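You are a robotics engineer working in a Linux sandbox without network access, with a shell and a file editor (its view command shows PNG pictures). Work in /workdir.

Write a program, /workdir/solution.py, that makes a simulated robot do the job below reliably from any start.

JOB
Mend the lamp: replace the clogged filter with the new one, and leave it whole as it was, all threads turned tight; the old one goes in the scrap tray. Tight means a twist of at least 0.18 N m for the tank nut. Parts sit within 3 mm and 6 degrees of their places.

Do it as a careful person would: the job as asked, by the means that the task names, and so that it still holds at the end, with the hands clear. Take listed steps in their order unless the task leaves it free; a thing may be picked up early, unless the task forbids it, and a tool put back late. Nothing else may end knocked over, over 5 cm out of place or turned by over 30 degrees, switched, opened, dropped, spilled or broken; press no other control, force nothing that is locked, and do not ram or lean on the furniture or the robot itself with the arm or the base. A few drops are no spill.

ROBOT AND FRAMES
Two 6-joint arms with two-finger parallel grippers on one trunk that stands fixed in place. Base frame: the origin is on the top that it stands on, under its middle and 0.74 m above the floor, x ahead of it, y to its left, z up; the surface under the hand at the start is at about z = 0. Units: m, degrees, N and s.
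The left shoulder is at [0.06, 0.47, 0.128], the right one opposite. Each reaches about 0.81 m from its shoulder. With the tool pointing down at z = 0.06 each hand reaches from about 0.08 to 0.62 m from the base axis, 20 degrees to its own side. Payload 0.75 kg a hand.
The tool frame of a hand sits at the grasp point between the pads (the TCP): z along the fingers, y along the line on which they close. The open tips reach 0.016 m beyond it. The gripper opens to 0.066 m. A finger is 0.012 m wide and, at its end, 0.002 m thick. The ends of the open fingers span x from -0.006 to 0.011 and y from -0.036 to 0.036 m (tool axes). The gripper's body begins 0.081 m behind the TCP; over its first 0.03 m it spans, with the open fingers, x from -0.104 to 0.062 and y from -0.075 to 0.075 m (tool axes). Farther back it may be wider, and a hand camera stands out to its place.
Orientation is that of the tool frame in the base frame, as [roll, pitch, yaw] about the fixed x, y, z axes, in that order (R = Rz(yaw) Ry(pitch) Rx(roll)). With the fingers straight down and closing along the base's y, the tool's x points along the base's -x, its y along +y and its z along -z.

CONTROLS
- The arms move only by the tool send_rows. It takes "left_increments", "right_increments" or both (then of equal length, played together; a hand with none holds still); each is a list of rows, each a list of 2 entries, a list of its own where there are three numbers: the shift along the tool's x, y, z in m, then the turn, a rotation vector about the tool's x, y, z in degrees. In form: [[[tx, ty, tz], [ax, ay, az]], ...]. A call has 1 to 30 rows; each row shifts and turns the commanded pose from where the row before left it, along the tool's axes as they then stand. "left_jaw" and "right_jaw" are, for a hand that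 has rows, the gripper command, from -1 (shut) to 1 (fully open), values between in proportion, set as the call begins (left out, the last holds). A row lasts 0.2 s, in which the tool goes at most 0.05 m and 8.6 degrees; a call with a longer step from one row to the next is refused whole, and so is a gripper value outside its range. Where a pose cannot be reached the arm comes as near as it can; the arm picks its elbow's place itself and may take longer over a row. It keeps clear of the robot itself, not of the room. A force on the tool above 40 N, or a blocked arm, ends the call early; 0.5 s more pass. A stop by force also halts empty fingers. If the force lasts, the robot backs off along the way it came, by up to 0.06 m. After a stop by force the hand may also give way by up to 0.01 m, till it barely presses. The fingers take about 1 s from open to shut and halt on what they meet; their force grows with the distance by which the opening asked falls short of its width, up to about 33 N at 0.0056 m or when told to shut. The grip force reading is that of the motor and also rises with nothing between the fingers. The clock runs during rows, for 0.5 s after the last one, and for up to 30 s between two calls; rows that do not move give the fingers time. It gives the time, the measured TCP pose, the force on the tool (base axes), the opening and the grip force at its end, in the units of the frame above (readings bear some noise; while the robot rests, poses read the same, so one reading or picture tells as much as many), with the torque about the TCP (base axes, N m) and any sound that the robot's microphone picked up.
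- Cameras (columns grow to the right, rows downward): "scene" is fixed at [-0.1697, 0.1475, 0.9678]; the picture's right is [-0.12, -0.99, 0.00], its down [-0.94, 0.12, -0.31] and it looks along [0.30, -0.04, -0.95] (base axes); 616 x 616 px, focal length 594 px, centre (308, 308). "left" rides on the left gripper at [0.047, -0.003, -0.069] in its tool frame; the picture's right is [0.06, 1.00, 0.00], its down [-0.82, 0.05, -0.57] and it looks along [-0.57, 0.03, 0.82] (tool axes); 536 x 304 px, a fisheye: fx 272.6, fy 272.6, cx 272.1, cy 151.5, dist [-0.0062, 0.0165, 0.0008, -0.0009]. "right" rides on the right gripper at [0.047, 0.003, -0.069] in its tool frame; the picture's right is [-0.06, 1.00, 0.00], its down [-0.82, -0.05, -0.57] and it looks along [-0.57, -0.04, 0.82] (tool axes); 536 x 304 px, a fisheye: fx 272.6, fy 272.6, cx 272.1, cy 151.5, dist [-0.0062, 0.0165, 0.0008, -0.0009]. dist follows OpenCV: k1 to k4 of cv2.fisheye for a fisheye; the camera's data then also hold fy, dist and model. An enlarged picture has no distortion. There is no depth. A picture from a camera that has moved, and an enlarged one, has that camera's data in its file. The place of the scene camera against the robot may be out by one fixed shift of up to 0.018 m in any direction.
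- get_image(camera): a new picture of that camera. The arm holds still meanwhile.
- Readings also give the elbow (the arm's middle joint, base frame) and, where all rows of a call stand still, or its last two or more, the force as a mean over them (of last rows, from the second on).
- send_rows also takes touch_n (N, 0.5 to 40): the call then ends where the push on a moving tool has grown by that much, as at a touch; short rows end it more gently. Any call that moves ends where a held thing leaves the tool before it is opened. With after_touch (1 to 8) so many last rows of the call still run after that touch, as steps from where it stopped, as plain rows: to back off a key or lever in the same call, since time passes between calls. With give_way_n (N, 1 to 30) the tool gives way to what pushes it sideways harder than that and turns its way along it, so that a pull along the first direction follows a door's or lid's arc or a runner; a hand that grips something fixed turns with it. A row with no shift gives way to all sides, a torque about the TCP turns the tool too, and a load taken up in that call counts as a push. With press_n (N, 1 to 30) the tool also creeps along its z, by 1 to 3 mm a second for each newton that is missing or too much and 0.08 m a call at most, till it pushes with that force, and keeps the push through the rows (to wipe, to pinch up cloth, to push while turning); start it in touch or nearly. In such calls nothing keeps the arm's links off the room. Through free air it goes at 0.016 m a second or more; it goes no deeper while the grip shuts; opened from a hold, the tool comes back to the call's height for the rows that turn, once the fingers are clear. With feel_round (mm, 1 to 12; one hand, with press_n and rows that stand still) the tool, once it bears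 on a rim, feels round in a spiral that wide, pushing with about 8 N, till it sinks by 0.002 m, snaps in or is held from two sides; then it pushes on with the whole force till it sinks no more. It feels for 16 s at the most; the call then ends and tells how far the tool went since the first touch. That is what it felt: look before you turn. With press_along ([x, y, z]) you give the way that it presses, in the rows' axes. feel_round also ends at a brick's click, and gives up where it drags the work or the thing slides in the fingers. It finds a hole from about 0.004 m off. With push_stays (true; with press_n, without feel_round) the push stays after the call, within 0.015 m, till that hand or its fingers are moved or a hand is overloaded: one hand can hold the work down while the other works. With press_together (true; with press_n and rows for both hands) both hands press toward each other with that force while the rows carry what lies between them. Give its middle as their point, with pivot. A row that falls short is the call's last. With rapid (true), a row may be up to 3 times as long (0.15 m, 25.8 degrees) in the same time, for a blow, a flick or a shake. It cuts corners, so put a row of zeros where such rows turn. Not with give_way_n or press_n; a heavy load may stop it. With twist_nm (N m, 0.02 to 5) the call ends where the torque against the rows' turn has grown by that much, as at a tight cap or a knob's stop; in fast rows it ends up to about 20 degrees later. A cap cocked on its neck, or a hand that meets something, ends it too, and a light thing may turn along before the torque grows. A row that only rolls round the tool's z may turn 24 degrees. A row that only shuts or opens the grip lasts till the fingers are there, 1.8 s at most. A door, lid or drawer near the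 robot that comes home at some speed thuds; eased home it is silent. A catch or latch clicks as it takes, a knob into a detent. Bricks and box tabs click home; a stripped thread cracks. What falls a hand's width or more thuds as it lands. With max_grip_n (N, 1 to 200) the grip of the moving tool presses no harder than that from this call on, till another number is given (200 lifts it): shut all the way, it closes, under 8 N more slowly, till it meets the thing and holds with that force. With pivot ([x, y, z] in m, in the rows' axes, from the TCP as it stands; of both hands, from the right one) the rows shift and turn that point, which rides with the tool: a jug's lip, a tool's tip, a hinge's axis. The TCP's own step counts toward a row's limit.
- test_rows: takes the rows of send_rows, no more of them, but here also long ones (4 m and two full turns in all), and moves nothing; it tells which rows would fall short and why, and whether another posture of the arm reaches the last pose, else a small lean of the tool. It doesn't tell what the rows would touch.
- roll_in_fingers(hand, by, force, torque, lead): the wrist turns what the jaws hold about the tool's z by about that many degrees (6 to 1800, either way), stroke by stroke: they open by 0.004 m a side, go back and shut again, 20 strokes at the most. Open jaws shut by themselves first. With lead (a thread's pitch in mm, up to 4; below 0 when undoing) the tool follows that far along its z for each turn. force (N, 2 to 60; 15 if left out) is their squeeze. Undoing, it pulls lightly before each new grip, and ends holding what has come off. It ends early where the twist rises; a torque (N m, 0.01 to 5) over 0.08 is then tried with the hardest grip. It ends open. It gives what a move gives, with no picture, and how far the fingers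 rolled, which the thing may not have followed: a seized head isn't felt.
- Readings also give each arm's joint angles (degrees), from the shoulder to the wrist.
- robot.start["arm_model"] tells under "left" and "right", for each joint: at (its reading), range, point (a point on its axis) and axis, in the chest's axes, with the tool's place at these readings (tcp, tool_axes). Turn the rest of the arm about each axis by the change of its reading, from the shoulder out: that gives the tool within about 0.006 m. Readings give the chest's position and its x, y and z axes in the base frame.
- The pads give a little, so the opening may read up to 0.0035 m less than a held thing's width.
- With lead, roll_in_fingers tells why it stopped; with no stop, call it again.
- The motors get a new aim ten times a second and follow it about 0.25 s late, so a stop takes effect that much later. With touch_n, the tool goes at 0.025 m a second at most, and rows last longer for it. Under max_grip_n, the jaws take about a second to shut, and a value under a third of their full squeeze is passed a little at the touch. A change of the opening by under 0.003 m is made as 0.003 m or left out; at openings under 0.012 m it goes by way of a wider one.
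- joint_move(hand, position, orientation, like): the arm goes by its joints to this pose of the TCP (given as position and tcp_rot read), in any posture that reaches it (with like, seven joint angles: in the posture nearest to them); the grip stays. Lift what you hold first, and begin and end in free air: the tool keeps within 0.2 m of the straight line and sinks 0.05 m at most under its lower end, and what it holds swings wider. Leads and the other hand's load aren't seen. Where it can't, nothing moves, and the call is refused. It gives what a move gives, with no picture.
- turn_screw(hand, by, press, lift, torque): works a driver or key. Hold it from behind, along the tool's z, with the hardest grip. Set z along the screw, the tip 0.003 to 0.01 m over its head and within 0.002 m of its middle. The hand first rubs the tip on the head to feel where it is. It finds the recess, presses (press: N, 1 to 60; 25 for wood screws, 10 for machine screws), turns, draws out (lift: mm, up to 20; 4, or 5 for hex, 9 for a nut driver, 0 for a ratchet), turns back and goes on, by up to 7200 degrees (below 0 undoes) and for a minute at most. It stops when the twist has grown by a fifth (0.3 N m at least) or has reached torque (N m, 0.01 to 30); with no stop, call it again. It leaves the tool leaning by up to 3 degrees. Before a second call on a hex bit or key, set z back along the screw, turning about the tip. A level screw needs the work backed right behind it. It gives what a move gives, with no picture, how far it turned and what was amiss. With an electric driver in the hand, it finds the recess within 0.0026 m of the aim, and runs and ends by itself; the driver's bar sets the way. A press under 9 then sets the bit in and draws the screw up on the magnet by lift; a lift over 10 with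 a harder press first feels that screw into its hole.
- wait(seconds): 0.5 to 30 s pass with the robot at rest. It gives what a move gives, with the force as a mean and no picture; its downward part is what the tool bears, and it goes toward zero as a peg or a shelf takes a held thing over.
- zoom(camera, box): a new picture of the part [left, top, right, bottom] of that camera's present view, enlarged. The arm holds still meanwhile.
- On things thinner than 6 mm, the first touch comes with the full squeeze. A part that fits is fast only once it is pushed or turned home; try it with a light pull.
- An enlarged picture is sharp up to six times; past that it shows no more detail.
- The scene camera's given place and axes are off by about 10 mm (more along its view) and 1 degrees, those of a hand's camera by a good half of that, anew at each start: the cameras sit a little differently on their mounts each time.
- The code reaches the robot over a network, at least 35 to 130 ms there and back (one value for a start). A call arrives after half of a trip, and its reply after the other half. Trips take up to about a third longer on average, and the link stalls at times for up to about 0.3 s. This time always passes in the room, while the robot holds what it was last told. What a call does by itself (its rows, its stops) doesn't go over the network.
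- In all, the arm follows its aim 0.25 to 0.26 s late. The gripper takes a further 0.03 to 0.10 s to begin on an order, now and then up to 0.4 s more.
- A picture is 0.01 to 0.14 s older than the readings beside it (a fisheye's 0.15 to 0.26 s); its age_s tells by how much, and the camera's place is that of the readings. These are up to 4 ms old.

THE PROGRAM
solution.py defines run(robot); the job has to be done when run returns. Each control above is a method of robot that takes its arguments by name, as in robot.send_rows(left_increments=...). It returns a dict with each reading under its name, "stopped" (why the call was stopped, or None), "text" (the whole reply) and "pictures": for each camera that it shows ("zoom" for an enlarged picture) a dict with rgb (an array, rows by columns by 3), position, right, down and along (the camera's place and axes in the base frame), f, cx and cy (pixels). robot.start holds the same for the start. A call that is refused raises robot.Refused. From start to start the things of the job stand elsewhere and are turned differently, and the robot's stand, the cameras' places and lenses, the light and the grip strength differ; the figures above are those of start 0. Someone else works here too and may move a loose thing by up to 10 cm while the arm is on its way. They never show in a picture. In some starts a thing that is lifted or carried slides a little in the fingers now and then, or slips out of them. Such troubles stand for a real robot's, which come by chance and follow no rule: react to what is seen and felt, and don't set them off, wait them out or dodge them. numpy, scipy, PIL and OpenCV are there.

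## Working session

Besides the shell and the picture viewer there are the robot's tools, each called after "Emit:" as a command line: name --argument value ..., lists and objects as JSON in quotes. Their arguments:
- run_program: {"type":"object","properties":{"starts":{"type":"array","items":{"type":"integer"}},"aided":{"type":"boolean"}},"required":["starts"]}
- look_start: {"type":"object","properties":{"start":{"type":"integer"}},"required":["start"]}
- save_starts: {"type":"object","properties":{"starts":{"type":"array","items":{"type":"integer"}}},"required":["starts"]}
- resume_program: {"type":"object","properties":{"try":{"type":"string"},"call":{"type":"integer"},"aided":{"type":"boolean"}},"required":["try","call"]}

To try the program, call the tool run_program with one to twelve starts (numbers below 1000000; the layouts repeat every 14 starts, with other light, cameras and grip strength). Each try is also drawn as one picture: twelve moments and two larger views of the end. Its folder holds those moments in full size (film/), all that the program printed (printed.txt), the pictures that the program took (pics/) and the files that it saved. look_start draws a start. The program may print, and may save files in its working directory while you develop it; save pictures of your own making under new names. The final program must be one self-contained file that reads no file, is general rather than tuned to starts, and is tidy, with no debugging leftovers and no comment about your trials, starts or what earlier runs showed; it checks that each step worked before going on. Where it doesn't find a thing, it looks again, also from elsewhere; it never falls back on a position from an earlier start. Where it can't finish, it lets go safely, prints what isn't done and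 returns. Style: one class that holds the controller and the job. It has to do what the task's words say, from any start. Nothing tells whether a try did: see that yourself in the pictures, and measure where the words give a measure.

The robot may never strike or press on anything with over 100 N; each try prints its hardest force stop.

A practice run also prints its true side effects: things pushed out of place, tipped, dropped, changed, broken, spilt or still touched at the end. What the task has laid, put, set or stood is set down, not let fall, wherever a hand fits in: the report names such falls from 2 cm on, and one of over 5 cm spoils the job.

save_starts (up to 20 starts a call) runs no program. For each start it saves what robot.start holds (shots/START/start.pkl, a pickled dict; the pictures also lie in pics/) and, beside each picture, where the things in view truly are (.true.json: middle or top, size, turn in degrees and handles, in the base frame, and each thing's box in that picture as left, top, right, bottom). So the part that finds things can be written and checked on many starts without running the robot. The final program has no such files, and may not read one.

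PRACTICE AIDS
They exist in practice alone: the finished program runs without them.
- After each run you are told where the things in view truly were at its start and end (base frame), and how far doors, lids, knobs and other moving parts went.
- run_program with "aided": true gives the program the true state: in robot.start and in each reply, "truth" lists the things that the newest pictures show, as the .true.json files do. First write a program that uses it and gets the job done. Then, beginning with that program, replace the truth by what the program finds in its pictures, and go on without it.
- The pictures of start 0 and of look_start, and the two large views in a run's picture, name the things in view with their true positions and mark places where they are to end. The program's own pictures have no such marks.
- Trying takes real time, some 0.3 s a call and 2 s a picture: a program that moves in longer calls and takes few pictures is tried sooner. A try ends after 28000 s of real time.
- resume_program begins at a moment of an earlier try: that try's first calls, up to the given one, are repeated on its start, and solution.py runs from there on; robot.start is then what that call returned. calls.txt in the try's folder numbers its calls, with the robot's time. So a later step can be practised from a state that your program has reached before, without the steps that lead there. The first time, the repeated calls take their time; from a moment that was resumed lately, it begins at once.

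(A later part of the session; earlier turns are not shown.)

Emit:
run_program --starts '[194,195,196,197,198,199,200,201,202,203,204,206]'

```text
start 194: the program ran to its end; ended at 1398 s after 1269 calls; force stops 0; side effects: none; picture: runs/062_start194/film.png
truly, at the start (base frame, m): carbide pot middle [0.189, -0.022, 0.064], turned -71.0 degrees; filter middle [0.115, 0.136, 0.021], turned 35.0 degrees; water tank middle [0.184, -0.024, 0.079], turned -71.0 degrees; tank nut middle [0.189, -0.022, 0.125], turned -71.0 degrees; scrap tray top [0.297, 0.231, 0.004], turned -102.0 degrees; scrap tray middle [0.297, 0.231, 0.011], turned -102.0 degrees; carbide lamp leaflet middle [0.431, -0.157, 0.133], turned -96.0 degrees; carbide lamp parts board middle [0.072, 0.208, 0.005], turned -83.0 degrees; carbide lamp parts board middle [0.13, -0.249, 0.005], turned -85.0 degrees
truly, at the end (base frame, m): carbide pot middle [0.189, -0.022, 0.064], turned -70.0 degrees; filter middle [0.188, -0.022, 0.059], turned -63.0 degrees; filter cup middle [0.189, -0.022, 0.064], turned -72.0 degrees; water tank middle [0.184, -0.024, 0.079], turned -71.0 degrees; tank nut middle [0.189, -0.022, 0.125], turned -58.0 degrees; clogged filter middle [0.296, 0.229, 0.015], turned 7.0 degrees; scrap tray top [0.297, 0.231, 0.004], turned -102.0 degrees; carbide lamp parts board middle [0.072, 0.208, 0.005], turned -83.0 degrees; carbide lamp parts board middle [0.13, -0.249, 0.005], turned -85.0 degrees; scrap tray middle [0.297, 0.231, 0.011], turned -102.0 degrees; carbide lamp leaflet middle [0.431, -0.157, 0.133], turned -96.0 degrees
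The lamp is mended.

start 195: the program ran to its end; ended at 1488 s after 1503 calls; force stops 0; side effects: none; picture: runs/062_start195/film.png
truly, at the start (base frame, m): carbide pot middle [0.103, 0.067, 0.064], turned -92.0 degrees; filter middle [0.036, 0.231, 0.021], turned -128.0 degrees; water tank middle [0.098, 0.067, 0.079], turned -92.0 degrees; tank nut middle [0.103, 0.067, 0.125], turned -92.0 degrees; scrap tray top [0.301, 0.179, 0.004], turned -90.0 degrees; scrap tray middle [0.301, 0.179, 0.011], turned -90.0 degrees; carbide lamp parts board middle [0.093, 0.249, 0.005], turned -88.0 degrees; carbide lamp leaflet middle [0.408, -0.151, 0.133], turned -85.0 degrees; carbide lamp parts board middle [0.119, -0.222, 0.005], turned -113.0 degrees
truly, at the end (base frame, m): carbide pot middle [0.103, 0.067, 0.064], turned -92.0 degrees; filter middle [0.102, 0.067, 0.059], turned -105.0 degrees; filter cup middle [0.103, 0.067, 0.064], turned -94.0 degrees; water tank middle [0.097, 0.067, 0.079], turned -92.0 degrees; tank nut middle [0.103, 0.067, 0.125], turned -87.0 degrees; clogged filter middle [0.294, 0.18, 0.015], turned -132.0 degrees; scrap tray top [0.301, 0.179, 0.004], turned -90.0 degrees; carbide lamp parts board middle [0.093, 0.249, 0.005], turned -88.0 degrees; carbide lamp parts board middle [0.119, -0.222, 0.005], turned -113.0 degrees; scrap tray middle [0.301, 0.179, 0.011], turned -90.0 degrees; carbide lamp leaflet middle [0.408, -0.151, 0.133], turned -85.0 degrees
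Setback: the tank slipped out of the fingers.
Setback: the tank slipped out of the fingers.
The lamp is mended.

start 196: the program ran to its end; ended at 1150 s after 1123 calls; force stops 0; side effects: none; picture: runs/062_start196/film.png
truly, at the start (base frame, m): carbide pot middle [0.166, -0.025, 0.064], turned -160.0 degrees; filter middle [0.009, 0.206, 0.021], turned -47.0 degrees; water tank middle [0.164, -0.02, 0.079], turned -160.0 degrees; tank nut middle [0.166, -0.025, 0.125], turned -160.0 degrees; scrap tray top [0.317, 0.166, 0.004], turned -103.0 degrees; carbide lamp leaflet middle [0.424, -0.16, 0.133], turned -83.0 degrees; scrap tray middle [0.317, 0.166, 0.011], turned -103.0 degrees; carbide lamp parts board middle [0.134, -0.235, 0.005], turned -99.0 degrees; carbide lamp parts board middle [0.076, 0.23, 0.005], turned -83.0 degrees
truly, at the end (base frame, m): carbide pot middle [0.166, -0.026, 0.064], turned -162.0 degrees; filter middle [0.165, -0.025, 0.059], turned -44.0 degrees; filter cup middle [0.166, -0.025, 0.064], turned -154.0 degrees; water tank middle [0.164, -0.021, 0.079], turned -159.0 degrees; tank nut middle [0.166, -0.026, 0.125], turned -151.0 degrees; clogged filter middle [0.305, 0.162, 0.015], turned -171.0 degrees; scrap tray top [0.317, 0.166, 0.004], turned -103.0 degrees; carbide lamp parts board middle [0.134, -0.235, 0.005], turned -99.0 degrees; carbide lamp parts board middle [0.076, 0.23, 0.005], turned -83.0 degrees; scrap tray middle [0.317, 0.166, 0.011], turned -103.0 degrees; carbide lamp leaflet middle [0.424, -0.16, 0.133], turned -83.0 degrees
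Setback: the tank slipped out of the fingers.
The lamp is mended.

start 197: the program ran to its end; ended at 1431 s after 1281 calls; force stops 0; side effects: none; picture: runs/062_start197/film.png
truly, at the start (base frame, m): carbide pot middle [0.172, -0.031, 0.064], turned -85.0 degrees; filter middle [0.145, 0.126, 0.019], turned -49.0 degrees; water tank middle [0.166, -0.031, 0.079], turned -85.0 degrees; tank nut middle [0.172, -0.031, 0.125], turned -85.0 degrees; scrap tray top [0.321, 0.165, 0.004], turned -101.0 degrees; carbide lamp leaflet middle [0.394, -0.153, 0.133], turned -79.0 degrees; scrap tray middle [0.321, 0.165, 0.011], turned -101.0 degrees; carbide lamp parts board middle [0.099, 0.245, 0.005], turned -93.0 degrees; carbide lamp parts board middle [0.099, -0.254, 0.005], turned -101.0 degrees
truly, at the end (base frame, m): carbide pot middle [0.172, -0.032, 0.064], turned -83.0 degrees; filter middle [0.173, -0.032, 0.059], turned 125.0 degrees; filter cup middle [0.172, -0.031, 0.064], turned -98.0 degrees; water tank middle [0.167, -0.032, 0.079], turned -84.0 degrees; tank nut middle [0.172, -0.032, 0.125], turned 36.0 degrees; clogged filter middle [0.314, 0.159, 0.015], turned -3.0 degrees; scrap tray top [0.321, 0.165, 0.004], turned -101.0 degrees; carbide lamp parts board middle [0.099, 0.245, 0.005], turned -93.0 degrees; carbide lamp parts board middle [0.099, -0.254, 0.005], turned -101.0 degrees; scrap tray middle [0.321, 0.165, 0.011], turned -101.0 degrees; carbide lamp leaflet middle [0.394, -0.153, 0.133], turned -79.0 degrees
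The lamp is mended.

start 198: the program ran to its end; ended at 1243 s after 1181 calls; force stops 0; side effects: none; picture: runs/062_start198/film.png
truly, at the start (base frame, m): carbide pot middle [0.171, 0.02, 0.064], turned -95.0 degrees; filter middle [0.085, 0.22, 0.021], turned -28.0 degrees; water tank middle [0.166, 0.02, 0.079], turned -95.0 degrees; tank nut middle [0.171, 0.02, 0.125], turned -95.0 degrees; scrap tray top [0.301, 0.19, 0.004], turned -79.0 degrees; carbide lamp leaflet middle [0.429, -0.184, 0.133], turned -92.0 degrees; scrap tray middle [0.301, 0.19, 0.011], turned -79.0 degrees; carbide lamp parts board middle [0.046, -0.203, 0.005], turned -86.0 degrees; carbide lamp parts board middle [0.066, 0.231, 0.005], turned -70.0 degrees
truly, at the end (base frame, m): carbide pot middle [0.171, 0.02, 0.064], turned -95.0 degrees; filter middle [0.171, 0.02, 0.059], turned 43.0 degrees; water tank middle [0.166, 0.021, 0.079], turned -94.0 degrees; tank nut middle [0.171, 0.02, 0.125], turned 37.0 degrees; clogged filter middle [0.292, 0.183, 0.015], turned -158.0 degrees; scrap tray top [0.301, 0.19, 0.004], turned -79.0 degrees; carbide lamp parts board middle [0.066, 0.231, 0.005], turned -70.0 degrees; carbide lamp parts board middle [0.046, -0.203, 0.005], turned -86.0 degrees; scrap tray middle [0.301, 0.19, 0.011], turned -79.0 degrees; carbide lamp leaflet middle [0.429, -0.184, 0.133], turned -92.0 degrees
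The lamp is mended.

start 199: the program ran to its end; ended at 1335 s after 1283 calls; force stops 0; side effects: none; picture: runs/062_start199/film.png
truly, at the start (base frame, m): carbide pot middle [0.136, 0.006, 0.064], turned -82.0 degrees; filter middle [0.092, 0.194, 0.021], turned -60.0 degrees; water tank middle [0.131, 0.005, 0.079], turned -82.0 degrees; tank nut middle [0.136, 0.006, 0.125], turned -82.0 degrees; scrap tray top [0.319, 0.258, 0.004], turned -82.0 degrees; carbide lamp leaflet middle [0.424, -0.09, 0.133], turned -83.0 degrees; scrap tray middle [0.319, 0.258, 0.011], turned -82.0 degrees; carbide lamp parts board middle [0.095, -0.187, 0.005], turned -85.0 degrees; carbide lamp parts board middle [0.101, 0.226, 0.005], turned -98.0 degrees
truly, at the end (base frame, m): carbide pot middle [0.136, 0.004, 0.064], turned -84.0 degrees; filter middle [0.136, 0.004, 0.059], turned -62.0 degrees; water tank middle [0.13, 0.004, 0.079], turned -82.0 degrees; tank nut middle [0.136, 0.004, 0.125], turned -66.0 degrees; clogged filter middle [0.315, 0.253, 0.015], turned -69.0 degrees; scrap tray top [0.319, 0.258, 0.004], turned -82.0 degrees; carbide lamp parts board middle [0.101, 0.226, 0.005], turned -98.0 degrees; carbide lamp parts board middle [0.095, -0.187, 0.005], turned -85.0 degrees; scrap tray middle [0.319, 0.258, 0.011], turned -82.0 degrees; carbide lamp leaflet middle [0.424, -0.09, 0.133], turned -83.0 degrees
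The lamp is mended.

start 200: the program ran to its end; ended at 1203 s after 1125 calls; force stops 0; side effects: none; picture: runs/062_start200/film.png
truly, at the start (base frame, m): carbide pot middle [0.169, 0.006, 0.064], turned -22.0 degrees; filter middle [0.053, 0.131, 0.018], turned 35.0 degrees; water tank middle [0.167, 0.001, 0.079], turned -22.0 degrees; tank nut middle [0.169, 0.006, 0.125], turned -22.0 degrees; scrap tray top [0.32, 0.18, 0.004], turned -104.0 degrees; carbide lamp leaflet middle [0.369, -0.144, 0.133], turned -93.0 degrees; scrap tray middle [0.32, 0.18, 0.011], turned -104.0 degrees; carbide lamp parts board middle [0.085, 0.25, 0.005], turned -90.0 degrees; carbide lamp parts board middle [0.092, -0.25, 0.005], turned -91.0 degrees
truly, at the end (base frame, m): carbide pot middle [0.169, 0.007, 0.064], turned -22.0 degrees; filter middle [0.169, 0.008, 0.059], turned -115.0 degrees; filter cup middle [0.169, 0.008, 0.064], turned -22.0 degrees; water tank middle [0.167, 0.002, 0.079], turned -24.0 degrees; tank nut middle [0.169, 0.007, 0.125], turned 122.0 degrees; clogged filter middle [0.308, 0.18, 0.015], turned 37.0 degrees; scrap tray top [0.32, 0.18, 0.004], turned -104.0 degrees; carbide lamp parts board middle [0.085, 0.25, 0.005], turned -90.0 degrees; carbide lamp parts board middle [0.092, -0.25, 0.005], turned -91.0 degrees; scrap tray middle [0.32, 0.18, 0.011], turned -104.0 degrees; carbide lamp leaflet middle [0.369, -0.144, 0.133], turned -93.0 degrees
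The lamp is mended.

start 201: the program ran to its end; ended at 1672 s after 1566 calls; force stops 0; side effects: none; picture: runs/062_start201/film.png
truly, at the start (base frame, m): carbide pot middle [0.156, -0.057, 0.064], turned -87.0 degrees; filter middle [0.013, 0.145, 0.021], turned 134.0 degrees; water tank middle [0.151, -0.057, 0.079], turned -87.0 degrees; tank nut middle [0.156, -0.057, 0.125], turned -87.0 degrees; scrap tray top [0.246, 0.193, 0.004], turned -89.0 degrees; carbide lamp leaflet middle [0.328, -0.187, 0.133], turned -88.0 degrees; scrap tray middle [0.246, 0.193, 0.011], turned -89.0 degrees; carbide lamp parts board middle [0.06, -0.242, 0.005], turned -86.0 degrees; carbide lamp parts board middle [0.017, 0.2, 0.005], turned -86.0 degrees
truly, at the end (base frame, m): carbide pot middle [0.156, -0.057, 0.064], turned -87.0 degrees; filter middle [0.155, -0.057, 0.059], turned 130.0 degrees; filter cup middle [0.156, -0.057, 0.064], turned -88.0 degrees; water tank middle [0.15, -0.057, 0.079], turned -87.0 degrees; tank nut middle [0.156, -0.057, 0.125], turned -88.0 degrees; clogged filter middle [0.248, 0.191, 0.015], turned -136.0 degrees; scrap tray top [0.246, 0.193, 0.004], turned -89.0 degrees; carbide lamp parts board middle [0.06, -0.241, 0.005], turned -86.0 degrees; carbide lamp parts board middle [0.017, 0.2, 0.005], turned -86.0 degrees; carbide lamp leaflet middle [0.328, -0.187, 0.133], turned -88.0 degrees; scrap tray middle [0.246, 0.193, 0.011], turned -89.0 degrees
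Setback: the nut does not come off.
The lamp is mended.

start 202: the program ran to its end; ended at 1309 s after 1189 calls; force stops 0; side effects: none; picture: runs/062_start202/film.png
truly, at the start (base frame, m): carbide pot middle [0.199, -0.015, 0.064], turned -84.0 degrees; filter middle [0.079, 0.167, 0.021], turned 167.0 degrees; water tank middle [0.194, -0.016, 0.079], turned -84.0 degrees; tank nut middle [0.199, -0.015, 0.125], turned -84.0 degrees; scrap tray top [0.285, 0.246, 0.004], turned -96.0 degrees; carbide lamp leaflet middle [0.404, -0.136, 0.133], turned -97.0 degrees; scrap tray middle [0.285, 0.246, 0.011], turned -96.0 degrees; carbide lamp parts board middle [0.064, 0.215, 0.005], turned -100.0 degrees; carbide lamp parts board middle [0.1, -0.213, 0.005], turned -102.0 degrees
truly, at the end (base frame, m): carbide pot middle [0.199, -0.016, 0.064], turned -85.0 degrees; filter middle [0.2, -0.016, 0.059], turned -104.0 degrees; filter cup middle [0.199, -0.016, 0.064], turned -81.0 degrees; water tank middle [0.194, -0.016, 0.079], turned -83.0 degrees; tank nut middle [0.199, -0.016, 0.125], turned 64.0 degrees; clogged filter middle [0.281, 0.245, 0.015], turned -174.0 degrees; scrap tray top [0.285, 0.246, 0.004], turned -96.0 degrees; carbide lamp parts board middle [0.064, 0.215, 0.005], turned -100.0 degrees; carbide lamp parts board middle [0.1, -0.213, 0.005], turned -102.0 degrees; scrap tray middle [0.285, 0.246, 0.011], turned -96.0 degrees; carbide lamp leaflet middle [0.404, -0.136, 0.133], turned -97.0 degrees
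The lamp is mended.

start 203: the program ran to its end; ended at 1221 s after 1165 calls; force stops 0; side effects: none; picture: runs/062_start203/film.png
truly, at the start (base frame, m): carbide pot middle [0.189, -0.047, 0.064], turned -95.0 degrees; filter middle [0.038, 0.173, 0.021], turned -8.0 degrees; water tank middle [0.183, -0.047, 0.079], turned -95.0 degrees; tank nut middle [0.189, -0.047, 0.125], turned -95.0 degrees; scrap tray top [0.314, 0.174, 0.004], turned -81.0 degrees; carbide lamp leaflet middle [0.437, -0.142, 0.133], turned -85.0 degrees; scrap tray middle [0.314, 0.174, 0.011], turned -81.0 degrees; carbide lamp parts board middle [0.136, -0.229, 0.005], turned -85.0 degrees; carbide lamp parts board middle [0.065, 0.231, 0.005], turned -110.0 degrees
truly, at the end (base frame, m): carbide pot middle [0.189, -0.046, 0.064], turned -96.0 degrees; filter middle [0.189, -0.046, 0.059], turned -104.0 degrees; filter cup middle [0.189, -0.046, 0.064], turned -89.0 degrees; water tank middle [0.184, -0.046, 0.079], turned -95.0 degrees; tank nut middle [0.189, -0.046, 0.125], turned 28.0 degrees; clogged filter middle [0.316, 0.183, 0.015], turned 16.0 degrees; scrap tray top [0.314, 0.174, 0.004], turned -81.0 degrees; carbide lamp parts board middle [0.065, 0.231, 0.005], turned -110.0 degrees; carbide lamp parts board middle [0.136, -0.229, 0.005], turned -85.0 degrees; scrap tray middle [0.314, 0.174, 0.011], turned -81.0 degrees; carbide lamp leaflet middle [0.437, -0.142, 0.133], turned -85.0 degrees
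The lamp is mended.

start 204: the program ran to its end; ended at 1317 s after 1251 calls; force stops 0; side effects: none; picture: runs/062_start204/film.png
truly, at the start (base frame, m): carbide pot middle [0.199, 0.018, 0.064], turned -25.0 degrees; filter middle [0.028, 0.198, 0.021], turned 174.0 degrees; water tank middle [0.197, 0.013, 0.079], turned -25.0 degrees; tank nut middle [0.199, 0.018, 0.125], turned -25.0 degrees; scrap tray top [0.293, 0.214, 0.004], turned -88.0 degrees; scrap tray middle [0.293, 0.214, 0.011], turned -88.0 degrees; carbide lamp parts board middle [0.069, 0.243, 0.005], turned -100.0 degrees; carbide lamp parts board middle [0.13, -0.243, 0.005], turned -100.0 degrees; carbide lamp leaflet middle [0.433, -0.138, 0.133], turned -83.0 degrees
truly, at the end (base frame, m): carbide pot middle [0.199, 0.018, 0.064], turned -25.0 degrees; filter middle [0.199, 0.018, 0.059], turned -57.0 degrees; filter cup middle [0.199, 0.018, 0.064], turned -25.0 degrees; water tank middle [0.197, 0.013, 0.079], turned -26.0 degrees; tank nut middle [0.199, 0.018, 0.125], turned 108.0 degrees; clogged filter middle [0.298, 0.223, 0.015], turned -107.0 degrees; scrap tray top [0.293, 0.214, 0.004], turned -88.0 degrees; carbide lamp parts board middle [0.069, 0.243, 0.005], turned -100.0 degrees; carbide lamp parts board middle [0.13, -0.243, 0.005], turned -100.0 degrees; scrap tray middle [0.293, 0.214, 0.011], turned -88.0 degrees; carbide lamp leaflet middle [0.433, -0.138, 0.133], turned -83.0 degrees
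Setback: the new filter is not where it was.
The lamp is mended.

start 206: the program ran to its end; ended at 1587 s after 1412 calls; force stops 0; side effects: none; picture: runs/062_start206/film.png
truly, at the start (base frame, m): carbide pot middle [0.175, 0.055, 0.064], turned -62.0 degrees; filter middle [0.004, 0.246, 0.021], turned 142.0 degrees; water tank middle [0.17, 0.053, 0.079], turned -62.0 degrees; tank nut middle [0.175, 0.055, 0.125], turned -62.0 degrees; scrap tray top [0.298, 0.208, 0.004], turned -99.0 degrees; scrap tray middle [0.298, 0.208, 0.011], turned -99.0 degrees; carbide lamp parts board middle [0.072, 0.247, 0.005], turned -89.0 degrees; carbide lamp leaflet middle [0.389, -0.145, 0.133], turned -81.0 degrees
truly, at the end (base frame, m): carbide pot middle [0.175, 0.054, 0.064], turned -62.0 degrees; filter middle [0.175, 0.055, 0.059], turned -148.0 degrees; filter cup middle [0.175, 0.055, 0.064], turned -31.0 degrees; water tank middle [0.171, 0.052, 0.079], turned -63.0 degrees; tank nut middle [0.175, 0.054, 0.125], turned -146.0 degrees; clogged filter middle [0.295, 0.206, 0.015], turned -131.0 degrees; scrap tray top [0.298, 0.208, 0.004], turned -99.0 degrees; carbide lamp parts board middle [0.072, 0.247, 0.005], turned -89.0 degrees; carbide lamp parts board middle [0.073, -0.208, 0.005], turned -110.0 degrees; scrap tray middle [0.298, 0.208, 0.011], turned -99.0 degrees; carbide lamp leaflet middle [0.389, -0.145, 0.133], turned -81.0 degrees
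Setback: the nut is not where it was.
The lamp is mended.
```

```bash
cd /workdir; for s in 198 199; do grep " sits " runs/062_start$s/log.txt | cut -c1-130; done; echo; for d in 058_start182 058_start188 062_start195 062_start196; do echo == $d; grep -B3 -A1 "slipped" runs/$d/log.txt | cut -c1-210; done
```

```text
590 n166 sits r | 0.70 [173.2  17.4   0.4] t[ 4.6 -0. ] | 0.59 [177.   17.9  48.1] t[ 4.7 -0.4] 47.81 0.59
677 n213 sits l | 0.66 [155.1  17.4  -1.8] t[-0.7  1.8] | 0.75 [153.9  18.6  53.9] t[-1.   1.4] 55.75 0.94
763 n240 sits l | 0.59 [155.1  17.6  -1. ] t[-0.7  2.1] | 0.59 [154.5  19.7  38.6] t[-0.8  1.6] 39.69 0.96
629 n186 sits r | 0.76 [140.2   6.8   3.1] t[-2.8 -0.4] | 0.75 [137.8   6.7  50.9] t[-2.8 -0.4] 47.85 0.54
717 n237 sits l | 0.72 [145.4   2.5   5.8] t[-2.4  0.8] | 0.75 [142.9   3.   61.6] t[-2.6  0.8] 55.82 0.97
803 n264 sits l | 0.66 [144.9   2.9   6.3] t[-2.4  1.3] | 0.66 [143.2   4.1  46. ] t[-2.5  0.7] 39.81 1.0

== 058_start182
713 n226 hold r | 0.51 [ 135.7 -254.9   34.3] t[ 0.6 -0. ] [0.2 0.1 0.3]
717 n227 recognise l | 0.62 [160.6 -29.2   5.4] t[-1.1  2.8] lamp 0.78
718 TEXT stopped in row 5 (right hand): the held thing left the tool; the commanded pose is now the measured one
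Setback: the tank slipped out of the fingers.
718 RECOVER  [('left', array([240.8, 129. , 140.1])), ('right', array([ 139.7, -256.1,  203.6]))]
== 058_start188
357 n79 w 0.68 0.59 [-0.3  0.3 52.8] [ 0.1 -0.3]
357   M [-0.1 -0.8 52.3] [-0.   0.1] [-0.  -0.  -0.2] Fz -10 
358 TEXT stopped in row 4 (right hand): the held thing left the tool; the commanded pose is now the measured one
Setback: the tank slipped out of the fingers.
358 RECOVER  [('left', array([167. , 142.8, 138.3])), ('right', array([203.3, -23.5, 151.7]))]
== 062_start195
324 n71 w 0.72 0.66 [-0.3  0.4 54.4] [0.1 0.2]
324   M [-0.1  1.4 53.9] [ 0. -0.] [-0.1  0.  -0.1] Fz -11 
325 TEXT stopped in row 4 (left hand): the held thing left the tool; the commanded pose is now the measured one
Setback: the tank slipped out of the fingers.
325 RECOVER  [('left', array([103.1,  60.6, 155.3])), ('right', array([ 49.6, -92.8, 146.6]))]
--
   miss [ 0.2 -1.4  2.1] 0.6
733 n231 track l | 0.56 [156.1 257.5  10.2] t[0.4 0.4]
   miss [ 0.5 -0.9  1. ] 0.71
Setback: the tank slipped out of the fingers.
736 RECOVER  [('left', array([157.8, 259.3, 115.6])), ('right', array([ 121.7, -239.3,  242.4]))]
== 062_start196
   miss [-0.6 -0.6 -2.8] 0.33
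664 n213 track r | 0.56 [ 174.1 -205.4   10. ] t[ 0.4 -0.4]
   miss [-0.3 -0.3 -0.7] 0.15
Setback: the tank slipped out of the fingers.
667 RECOVER  [('left', array([120. , 238.5, 239.5])), ('right', array([ 174. , -208.4,  115.7]))]
```

```bash
cd /workdir && sed -n '1,/DONE take the nut/p' runs/062_start201/log.txt | grep -E "stroke|heading|Setback|  M " | cut -c1-130
```

```text
59 n9 heading r | 0.45 [159.9 -67.8  42. ] t[0.3 0.1] | 0.00 [124.2 -70.   73.3] t[-57.2  -3.6] 183.6 0.44
87 stroke r p [160.  -67.2 138.6] F [ 0.3  3.8 13.1] Tz -0.05 w 27.0 g 33 116.45 -0.05 
104 stroke r p [160.2 -67.1 141.2] F [-0.4 -0.1 10.9] Tz -0.12 w 27.0 g 32 116.93 -0.12 
127 stroke r p [160.3 -66.9 141.4] F [1.9 5.1 8.3] Tz -0.03 w 27.0 g 33 117.38 -0.05 
135 stroke r p [160.1 -66.8 141.1] F [0.7 3.8 6.9] Tz 0.02 w 27.0 g 33 117.84 -0.01 
143 stroke r p [159.6 -67.3 141.7] F [-0.5 -3.7  7. ] Tz -0.03 w 27.0 g 33 118.27 -0.04 
154 stroke r p [159.9 -67.3 141.6] F [-0.6 -1.5  5.3] Tz -0.07 w 27.0 g 33 118.68 -0.07 
168 stroke r p [159.6 -67.  141.2] F [-0.5  1.2  8.4] Tz -0.02 w 27.0 g 33 119.09 -0.03 
179 stroke r p [159.2 -67.3 143.5] F [0.5 0.3 7.9] Tz -0.07 w 27.0 g 33 119.43 -0.08 
190 stroke r p [159.4 -67.2 144.8] F [ 0.4 -0.5  7.3] Tz -0.05 w 27.0 g 33 119.85 -0.06 
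198 stroke r p [159.1 -67.5 145. ] F [0.9 3.2 8.6] Tz -0.06 w 27.0 g 33 121.02 -0.06 
206 stroke r p [159.7 -67.2 145.6] F [-1.9  0.8  8.1] Tz -0.05 w 27.0 g 32 120.88 -0.05 
217 stroke r p [159.  -67.8 145.6] F [1.2 5.5 8.4] Tz -0.01 w 27.0 g 33 121.19 -0.03 
225 stroke r p [158.6 -67.6 145.4] F [1.7 1.2 7.8] Tz -0.04 w 27.0 g 33 121.66 -0.05 
233 stroke r p [158.7 -67.7 145.1] F [0.9 4.  7. ] Tz -0.07 w 27.0 g 32 122.04 -0.09 
241 stroke r p [158.1 -68.1 145.4] F [0.4 2.3 7.9] Tz -0.06 w 26.7 g 32 122.39 -0.08 
255 stroke r p [157.8 -68.7 145.6] F [ 0.7  1.7 10.7] Tz -0.08 w 26.4 g 33 122.87 -0.07 
266 stroke r p [158.1 -68.2 146. ] F [0.3 3.7 9.6] Tz -0.03 w 26.4 g 33 123.35 -0.03 
277 stroke r p [157.8 -69.1 145.9] F [1.1 3.9 9.1] Tz -0.07 w 26.1 g 33 123.73 -0.06 
288 stroke r p [157.6 -68.4 147. ] F [-1.4 -1.2  8.8] Tz -0.05 w 26.1 g 33 124.12 -0.05 
299 stroke r p [157.5 -68.8 147.5] F [ 0.7 -0.9  9.5] Tz -0.06 w 26.1 g 33 124.15 -0.05 
307 stroke r p [157.6 -68.1 148.4] F [-0.6  1.4 10.9] Tz -0.04 w 26.1 g 33 124.07 -0.04 
315 stroke r p [157.6 -68.3 148.4] F [ 0.2 -0.3  9.3] Tz -0.05 w 26.1 g 33 124.08 -0.04 
326 stroke r p [158.4 -68.4 148.4] F [-1.6 -6.1  7.2] Tz -0.01 w 26.1 g 33 124.09 -0.01 
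337 stroke r p [158.1 -68.7 148.3] F [2.3 6.3 9.7] Tz -0.01 w 26.1 g 33 124.08 -0.02 
351 stroke r p [157.3 -68.9 145.8] F [ 1.1  0.5 10.7] Tz -0.02 w 26.1 g 33 123.99 -0.02 
359 stroke r p [157.3 -69.  145.3] F [ 0.5  5.  12. ] Tz -0.08 w 26.1 g 33 124.04 -0.08 
376 stroke r p [157.4 -68.6 146.5] F [-2.3 -5.   5.3] Tz -0.01 w 26.1 g 33 124.0 -0.0 
387 stroke r p [157.2 -69.3 147.2] F [-0.3 -0.8  9. ] Tz -0.03 w 26.1 g 33 123.98 -0.02 
398 stroke r p [157.5 -68.9 148.5] F [-1.9 -7.9  3.6] Tz -0.04 w 26.1 g 33 123.99 -0.03 
406 stroke r p [157.4 -69.1 148.6] F [ 0.4 -2.7  9.3] Tz -0.06 w 26.1 g 33 124.05 -0.06 
417 stroke r p [157.6 -68.7 148.2] F [ 0.2  2.  10.1] Tz -0.02 w 26.1 g 33 123.98 -0.02 
425 stroke r p [157.5 -68.7 148.2] F [ 0.7 -1.5  8.2] Tz -0.01 w 26.1 g 33 124.1 -0.0 
433 stroke r p [157.6 -68.9 148.4] F [-1.2 -5.5  6. ] Tz -0.08 w 26.4 g 34 124.1 -0.07 
441 stroke r p [157.6 -68.8 148.3] F [-2.2 -7.8  4.4] Tz -0.05 w 26.1 g 33 124.11 -0.04 
449 stroke r p [157.4 -68.8 148.2] F [-0.9 -1.8  8.4] Tz 0.01 w 26.1 g 34 124.11 0.01 
Setback: the nut does not come off.
486 stroke r p [157.8 -69.3 148.2] F [ 0.5  6.  11.4] Tz 0.00 w 26.1 g 33 124.11 0.0 
497 stroke r p [158.1 -69.1 146.1] F [ 1.4  5.9 11.2] Tz -0.07 w 26.1 g 33 124.15 -0.08 
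514 stroke r p [158.2 -68.9 146.5] F [ 1.6  5.7 11.1] Tz -0.04 w 26.1 g 33 124.15 -0.05 
522 stroke r p [158.1 -68.5 147.1] F [-1.  -0.5  7.4] Tz -0.08 w 26.1 g 33 124.06 -0.08 
539 stroke r p [158.  -69.3 147. ] F [-0.7 -1.5  4.4] Tz -0.06 w 26.1 g 32 124.06 -0.05 
553 stroke r p [158.  -69.2 146.8] F [-0.2  1.4 11. ] Tz -0.01 w 26.1 g 33 124.0 -0.02 
564 stroke r p [158.1 -69.  146.7] F [-0.8  1.3  5.3] Tz -0.02 w 26.4 g 34 124.13 -0.02 
578 stroke r p [157.4 -69.4 147. ] F [-0.6 -0.9  4.8] Tz -0.04 w 26.1 g 33 124.04 -0.03 
586 stroke r p [157.7 -69.3 146.8] F [-1.8 -1.6  4.1] Tz -0.03 w 26.4 g 33 124.18 -0.03 
597 stroke r p [157.3 -69.8 147.1] F [0.6 1.3 8.6] Tz -0.06 w 26.4 g 33 124.2 -0.07 
602   M [  0.1   0.  125.4] [ 0.5 -0. ] [-0.1 -0.  -0.1] Fz 1 
606   M [ -0.5  -1.5 130.1] [0.8 0.6] [-0.  -0.1 -0. ] Fz -5 
608   M [ -0.6  -1.5 130.1] [0.9 0.6] [ 0.   0.  -0.1] Fz -5 
612   M [ -0.4  -1.1 148.8] [ 0.1 -0.1] [ 0. -0. -0.] Fz -8 
```

```bash
cd /workdir && ls && grep -n "def unscrew" -A75 src/f_hold.py
```

```text
__pycache__
build.sh
clk.py
dev.py
dev_v1.py
dev_v2.py
dev_v3.py
dev_v4.py
dev_v5.py
devpart.py
e1.py
ed.py
lib.py
lint.py
m1.png
m2.png
m_cup.png
m_filt.png
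m_nut.png
mend.py
mend_v1.py
mend_v2.py
mend_v3.py
mend_v4.py
mend_v5.py
mont.py
mot.py
pics
plot.py
runs
s_survey.py
shapes.py
shots
snap_ank_on.pkl
snap_bare.pkl
snap_cup_on.pkl
snap_free-20.pkl
snap_free-69.pkl
snap_nut-2.pkl
snap_nut-7.pkl
snap_off-20.pkl
snap_scrapped.pkl
snap_ter_on.pkl
solution.py
src
start0
t1.py
t10.py
t11.py
t12.py
t13.py
t14.py
t15.py
t16.py
t17.py
t18.py
t19.py
t2.py
t20.py
t21.py
t22.py
t3.pkl
t3.py
t4.py
t5.py
t6.py
t7.py
t8.py
t9.py
t_fault.py
t_fault2.py
t_main.py
t_main2.py
t_res.py
views164.pkl
vis.py
489:    def unscrew(self, hand):
490-        """Undo the nut until it lifts off its thread; ends holding it."""
491-        nut, resisted = self.reach_for(hand, "nut", self.seated("nut"), STROKE[0]), True
492-        for _ in range(36):
493-            if self.is_cocked(nut):
494-                self.grasp(hand, "nut", nut)
495-            elif resisted and self.nut_gap() < 0.002:
496-                self.grasp(hand, "nut", nut)
497-                relaxed = self.bear_down_with(hand, 14)
498-                self.roll(hand, -30, 5)
499-                self.ease_off(hand, relaxed)
500-                resisted = False
501-            else:
502-                resisted = self.stroke(hand, nut, STROKE[0] - STROKE[1])
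503-            if (self.is_cocked(nut) or self.nut_gap() > THREAD - 0.0018) and self.comes_off(hand):
504-                return
505-            nut = self.regrip(hand, nut, STROKE[0])
506-        raise Setback("the nut does not come off")
507-
508-    def run_down(self, hand, nut):
509-        """Run the nut down its thread to just above the tank; returns it, with the fingers open."""
510-        gaps = [self.nut_gap()]
511-        while len(gaps) < 7 or gaps[-7] - gaps[-1] > 0.0008:
512-            if self.is_cocked(nut) and not self.held[hand]:
513-                break
514-            resisted = self.stroke(hand, nut, STROKE[1] - STROKE[0])
515-            nut = self.regrip(hand, nut, STROKE[1])
516-            gaps.append(self.nut_gap())
517-            if gaps[-1] < (0.002 if resisted else 0.0005):
518-                return nut
519-        self.take_off(hand, "nut")
520-        raise Setback("the nut does not run down its thread")
521-
522-    def tighten(self, hand, nut):
523-        """A slow stroke that feels for the tank, and from there holds the lamp down and turns the nut
524-        tight; returns whether it is.  What the wrist needs to turn the loose nut does not count."""
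525-        self.grasp(hand, "nut", nut)
526-        drag, relaxed, twists = np.median(self.drag), self.bear_down(hand, 0.25), [0.0]
527-        while twists[-1] < SNUG and len(twists) < 18:
528-            self.roll(hand, 7)
529-            twists.append(self.twist(hand) - drag)
530-        if twists[-1] >= SNUG:
531-            self.bear_down_with(hand, 16)
532-            for _ in range(15):
533-                self.roll(hand, 2)
534-                twists.append(self.twist(hand) - drag)
535-                if np.mean(twists[-2:]) > TIGHT:
536-                    break
537-            self.check_hold(hand)
538-        self.note("tighten", hand, None, [], drag, (self.held[hand].base[2] - TIP) * 1000, np.array(twists[-14:]) * 100)
539-        self.ease_off(hand, relaxed)
540-        fingers_clear_of_tank = self.held[hand].base[2] > TIP + 0.0015
541-        return np.mean(twists[-2:]) > TIGHT and fingers_clear_of_tank
542-
```

```bash
cd /workdir && cat build.sh && cat t_main.py && cat t_res.py | head -80 && wc -l mend.py dev.py
```

```text
cd /workdir
cat src/*.py | grep -v "self.note(" > mend.py
cat src/*.py devpart.py > dev.py
cp dev.py solution.py
def run(robot):
    b=auto_restore(robot,'/workdir/runs/058_start192/snap_*_recover.pkl')
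    def sits():
        for w in SIDE:
            for bearing in b.bearings(w):
                b.withdraw(OTHER[w]);b.start_watch(w,bearing);print('Setback? height',w,b.height_on_rod(w,'nut'))
    def f():
        b.recover();sits()
        try: b.screw_on('nut')
        except Setback as e: print('Setback',e)
        b.recover();sits()
        print('Setback? screw',b.persist(b.screw_on,'nut'),b.persist(b.align,'nut'));b.clear_hands()
    go(robot,b,f)

import glob
def auto_restore(robot,pattern):
    t=robot.start['t'];best=None
    for f in glob.glob(pattern):
        d=f.rsplit('/',1)[0];n=int(f.rsplit('/',1)[1].split('_')[1])
        tt=float(open(d+'/calls.txt').read().split('\n')[n-1].split()[1])
        if best is None or abs(tt-t)<best[0]: best=(abs(tt-t),f)
    print('restore',best);return restore(robot,best[1])
  1952 mend.py
  2062 dev.py
  4014 total
```

```bash
cd /workdir && sed -n 380,488p src/f_hold.py
```

```text
        """Thread the held part onto the rod and lead it down to where it rests."""
        name, watcher = self.held[hand].name, OTHER[hand]
        piece, (oblique, sideways) = PARTS[name], self.bearings(watcher)
        self.start_watch(watcher, oblique)
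        self.travel(hand, *self.carry_pose(hand, self.stand[hand] + CLEAR * UP, yaw))
        self.check_hold(hand)
        self.expect(CLEAR, 0.01)
        mouth = ROD_TOP - piece.entry
        self.centre(hand, ROD_TOP + 0.012, 0.002)
        self.centre(hand, mouth + 0.006, 0.0008)
        for bearing in (sideways, oblique) * 3:
            self.start_watch(watcher, bearing)
            if self.centre(hand, mouth + 0.006, 0.0005) < 0.002 and self.thread_on(hand, mouth):
                self.slide_down(hand, piece.seat + THREAD * (name == "nut"))
                return
        raise Setback(f"the {name} does not go onto the rod")

    def measure_heading(self, hand, tank):
        """Which way the tank's reflector faces, from the view that shows it most clearly."""
        sightings = []
        for yaw in (180, 180 - 60 * SIDE[hand], 180 + 60 * SIDE[hand]):
            axes = pointing_down(yaw)
            pose = along(tank, 0.15) + 0.022 * axes[:, 0], axes
            if self.reaches(hand, *pose) and self.clearance(hand, *pose, "lamp") > -0.01:
                self.travel(hand, *pose)
            view = self.look_at(hand, [tank], 0.02)
            tank = locate(view, tank, (0.003, 0.003, 2))
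            sightings.append(heading_in(view, tank))
            self.note("heading", hand, view, [tank, reflector(tank, sightings[-1][0])], *sightings[-1])
            if sightings[-1][1] > 0.19:
                break
        return max(sightings, key=lambda sighting: sighting[1])[0]

    def height_on_rod(self, watcher, name):
        """How high on the rod the watching hand sees this part, or None where it is not there."""
        piece, rest = PARTS[name], self.rest
        lamp = solid(stack(self.on_rod, name), rest.base, rest.axis)
        guesses = [solid(piece.shape, along(rest, height), rest.axis)
                   for height in np.arange(piece.seat, ROD_TOP - piece.entry + 0.004, 0.006)]
        view = self.look_at(watcher, [lamp, guesses[0], guesses[-1]], 0.012)
        body = max((locate_on_rod(view, guess, (0.003, 0.002, 1.5), name == "nut") for guess in guesses),
                   key=lambda found: found.score)
        lamp = locate(view, lamp, (0.003, 0.002, 1.5), [body])
        height = (body.base - lamp.base) @ lamp.axis
        self.note("sits", watcher, view, [lamp, body], height * 1000, colour_share(view, body, piece.colour))
        faint = 0.48 if name == "nut" else 0.35
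        seen = body.score > 0.55 or body.score > faint and colour_share(view, body, piece.colour) > 0.25
        threaded = np.linalg.norm(body.base - along(lamp, height)) < 0.008 and height > piece.seat - 0.002
        return height if seen and threaded and lamp.score > 0.3 else None

    def settle(self, name):
        """Note where a part is that has left the fingers: on the rod, or else near where it fell."""
        (hand, body), seat = self.let_go[name], PARTS[name].seat
        height, watcher = None, OTHER[hand]
        if np.linalg.norm((body.base - self.stand[hand])[:2]) < 0.06:
            for bearing in self.bearings(watcher)[::-1]:
                self.start_watch(watcher, bearing)
                height = self.height_on_rod(watcher, name)
                if height:
                    break
        if height is None:
            self.loose[name] = solid(body.shape, np.r_[body.base[:2], self.stand[hand][2] + BOARD_TOP / 2])
        else:
            self.on_rod[name] = height if height > seat + 0.002 else seat
        del self.let_go[name]

    # ---- the nut

    def stroke(self, hand, nut, degrees):
        """Grip the nut, hold the lamp down by it and turn; returns whether the nut resisted."""
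        self.grasp(hand, "nut", nut)
        relaxed = self.bear_down(hand, 0.25)
        stopped = self.roll(hand, degrees, 13, twist_nm=0.13)
        if degrees > 0 and not stopped:
            self.drag.append(self.twist(hand))
        self.note("stroke", hand, None, [], self.on_rod["nut"] * 1000, self.twist(hand))
        self.ease_off(hand, relaxed)
        return bool(stopped)

    def regrip(self, hand, nut, yaw):
        """Let go of the nut and stand ready for the next stroke."""
        self.release(hand)
        self.roll(hand, yaw_of(self.pose(hand)[1]) - yaw, 23)
        return self.home_in(hand, "nut", nut, yaw)

    def nut_gap(self):
        return self.on_rod["nut"] - PARTS["nut"].seat

    def is_cocked(self, nut):
        """Whether the nut is out of its thread and sits askew on the rod's tip."""
        return angle(nut.axis, self.lamp.axis) > 6

    def comes_off(self, hand):
        """Raise the gripped nut until it leaves its thread or lifts the lamp; returns whether it has
        left it.  The strokes may have shifted the lamp, so the watching hand first finds it anew."""
        self.rest = moved(self.rest, (self.see_lamp(OTHER[hand]) or self.rest).base)
        self.expect(self.on_rod["nut"], 0.001)
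        self.watch(hand, True)
        height = min(self.misfit[2], PARTS["nut"].seat + THREAD)
        for pull in (0.005, 0.007, 0.009, 0.011):
            self.steer(hand, height + pull)
            lifted = self.watch(hand, True)
            if self.misfit[2] > height + 0.0015 and lifted < 0.002:
                return True
            if lifted > 0.001:
                break
        self.steer(hand, height - lifted)
        return False
```

```bash
cd /workdir && ls runs/062_start201 | head -40; grep -n -i "stroke\|Setback\|comes\|pull" runs/062_start201/printed.txt | cut -c1-170 | head -70; cat devpart.py | sed -n 1,115p
```

```text
calls.txt
film
film.png
log.txt
n001_recognise.jpg
n002_recognise.jpg
n003_recognise.jpg
n004_recognise.jpg
n005_recognise.jpg
n006_recognise.jpg
n007_recognise.jpg
n008_recognise.jpg
n009_heading.jpg
n010_recognise.jpg
n011_track.jpg
n012_track.jpg
n013_track.jpg
n014_track.jpg
n015_track.jpg
n016_track.jpg
n017_track.jpg
n018_track.jpg
n019_track.jpg
n020_track.jpg
n021_track.jpg
n022_track.jpg
n023_track.jpg
n024_track.jpg
n025_track.jpg
n026_track.jpg
n027_track.jpg
n028_track.jpg
n029_track.jpg
n030_track.jpg
n031_track.jpg
n032_track.jpg
n033_track.jpg
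n034_track.jpg
n035_track.jpg
n036_track.jpg
1:Setback: the nut does not come off.


# ======================= development only
import sys,pickle,copy,traceback
np.set_printoptions(precision=1,suppress=True,linewidth=190)
def mm(x): return np.round(np.asarray(x)*1000,1)
def draw(v,bodies):
    im=(255*(v.rgb/255.)**.7).astype(np.uint8).copy()
    im[v.free==0]//=2;im[v.free==0,2]+=40
    for k,b in enumerate(bodies):
        P,_=outline(b,v.eye,7*np.linalg.norm(v.eye-b.base)/v.focal,[o for o in bodies if o is not b])
        if len(P):
          for u in project(v,P):
            if np.abs(u).max()<5000: cv2.circle(im,(int(round(u[0]*8)),int(round(u[1]*8))),6,[(0,255,0),(0,255,255),(255,0,255)][k%3],-1,cv2.LINE_AA,3)
        cv2.putText(im,'%.2f'%b.score,(5+60*k,im.shape[0]-8),0,.6,(0,255,0),2)
    return im
def slim(v):
    v=copy.copy(v);v.image=None;v.responses={};return v
def fat(v):
    v.image=np.sqrt(v.rgb.astype(np.float32)+6);return v
NAMES=('carbide pot','water tank','tank nut','filter cup','filter','clogged filter')
TRUE={'nut':'tank nut','cup':'filter cup','tank':'water tank','new filter':'filter','old filter':'clogged filter'}
def fmt(a): return [round(float(x),2) if np.ndim(x)==0 and not isinstance(x,str) else x for x in a]
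class Dev(LampMender):
    k=0;dump=()
    def __init__(s,robot):
        s.n=0;super().__init__(robot)
    def call(s,c,**k):
        s.n+=1
        try: return super().call(c,**k)
        finally:
            t=s.extra()
            if c=='send_rows' and t and 'touch_n' not in k and 'twist_nm' not in k: print(s.n,'TEXT',t[:200])
    def recover(s):
        print(s.n,'RECOVER',s.tr(),[(h,mm(s.pose(h)[0])) for h in SIDE]);s.save('recover');super().recover()
    def thing(s,name):
        for t in s.state.get('truth',[]):
            if t['name']==name and 'centre' in t: return t
    def note(s,tag,hand,view,bodies,*a):
        if tag=='done':
            print(s.n,'DONE',*a,s.tr());s.save(a[0][-8:].replace(' ','_'));return
        if view is None:
            if tag=='misfit': print(s.n,'  M',*a,'Fz %.0f'%s.state[hand+'_force'][2],s.true_misfit(hand))
            elif tag=='miss': print('   miss',*fmt(a))
            else: print(s.n,tag,hand[0],s.ft(hand),*fmt(a),s.extra()[:18])
            return
        s.k+=1
        if tag in s.dump: pickle.dump((slim(view),bodies,s.pose(hand),s.opening(hand)),open('n%03d_%s.pkl'%(s.k,tag),'wb'))
        cv2.imwrite('n%03d_%s.jpg'%(s.k,tag),draw(view,bodies)[:,:,::-1])
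        if tag=='weigh': print(s.n,'n%d'%s.k,'w %.2f %.2f'%(bodies[0].score,bodies[1].score),*a);return
        print(s.n,'n%d'%s.k,tag,hand[0],*['| %.2f %s t%s'%(b.score,mm(b.base),np.degrees(b.axis[:2])) for b in bodies],*fmt(a))
    def tr(s):
        if 'truth' not in s.robot.start: return ''
        s.n+=1;s.state.update(s.robot.get_image(camera='scene'))
        return ' '.join('%s %d %d %d y%d t%s;'%(n[:3]+n[-1],*mm(t['centre']),t['yaw'],t['tilt']) for n in NAMES for t in [s.thing(n)] if t)
    def true_misfit(s,hand):
        name=s.held[hand].name;t=s.thing(TRUE[name]);p=s.thing('carbide pot')
        if not(t and p): return ''
        return 'TRUE %s t%s'%(mm(np.array(t['centre'])-p['centre']+[0,0,.064-PARTS[name].height/2]),t['tilt'])
    def ft(s,h): return 'p %s F %s Tz %.2f w %.1f g %.0f'%(mm(s.pose(h)[0]),np.array(s.state[h+'_force']),s.state[h+'_torque'][2],s.opening(h)*1000,s.state[h+'_grasp_force'])
    def extra(s): return '; '.join(l for l in s.state['text'].split('\n') if l and not l.startswith(('left_','right_','chest','t:','truth','stops so far')) and 'joints allow' not in l)
    def save(s,name):
        pickle.dump({k:v for k,v in s.__dict__.items() if k not in('robot','state')},open('snap_%d_%s.pkl'%(s.n,name),'wb'))
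def restore(robot,name):
    b=Dev.__new__(Dev);b.__dict__.update(pickle.load(open(name,'rb')))
    b.robot=robot;b.state=dict(robot.start);b.call('wait',seconds=.5);return b
def go(robot,b=None,fn=None):
    out=sys.stdout;log=open('log.txt','w')
    class Tee:
        line=''
        def write(t,x):
            log.write(x);t.line+=x
            if x.endswith('\n'):
                if any(k in t.line for k in('Setback','ERROR','mended','Not done')): out.write(t.line[:160].rstrip()+'\n')
                t.line='';log.flush()
        def flush(t): log.flush()
    sys.stdout=Tee()
    b=b or Dev(robot)
    try: (fn or b.mend)()
    except Exception as e:
        print('ERROR',b.n,repr(e),[f.name for f in traceback.extract_tb(e.__traceback__)][2:]);traceback.print_exc(file=log)
    log.close();sys.stdout=out
def run(robot):
    go(robot)
def _track(s,hand,name,body):
    loose=name not in s.on_rod;b=LampMender.track(s,hand,name,body)
    if loose: s.note('track',hand,s.lastview[0],[b])
    return b
def _look(s,*a):
    v=LampMender.look_at(s,*a);Dev.lastview=[v];return v
Dev.track=_track;Dev.look_at=_look
```

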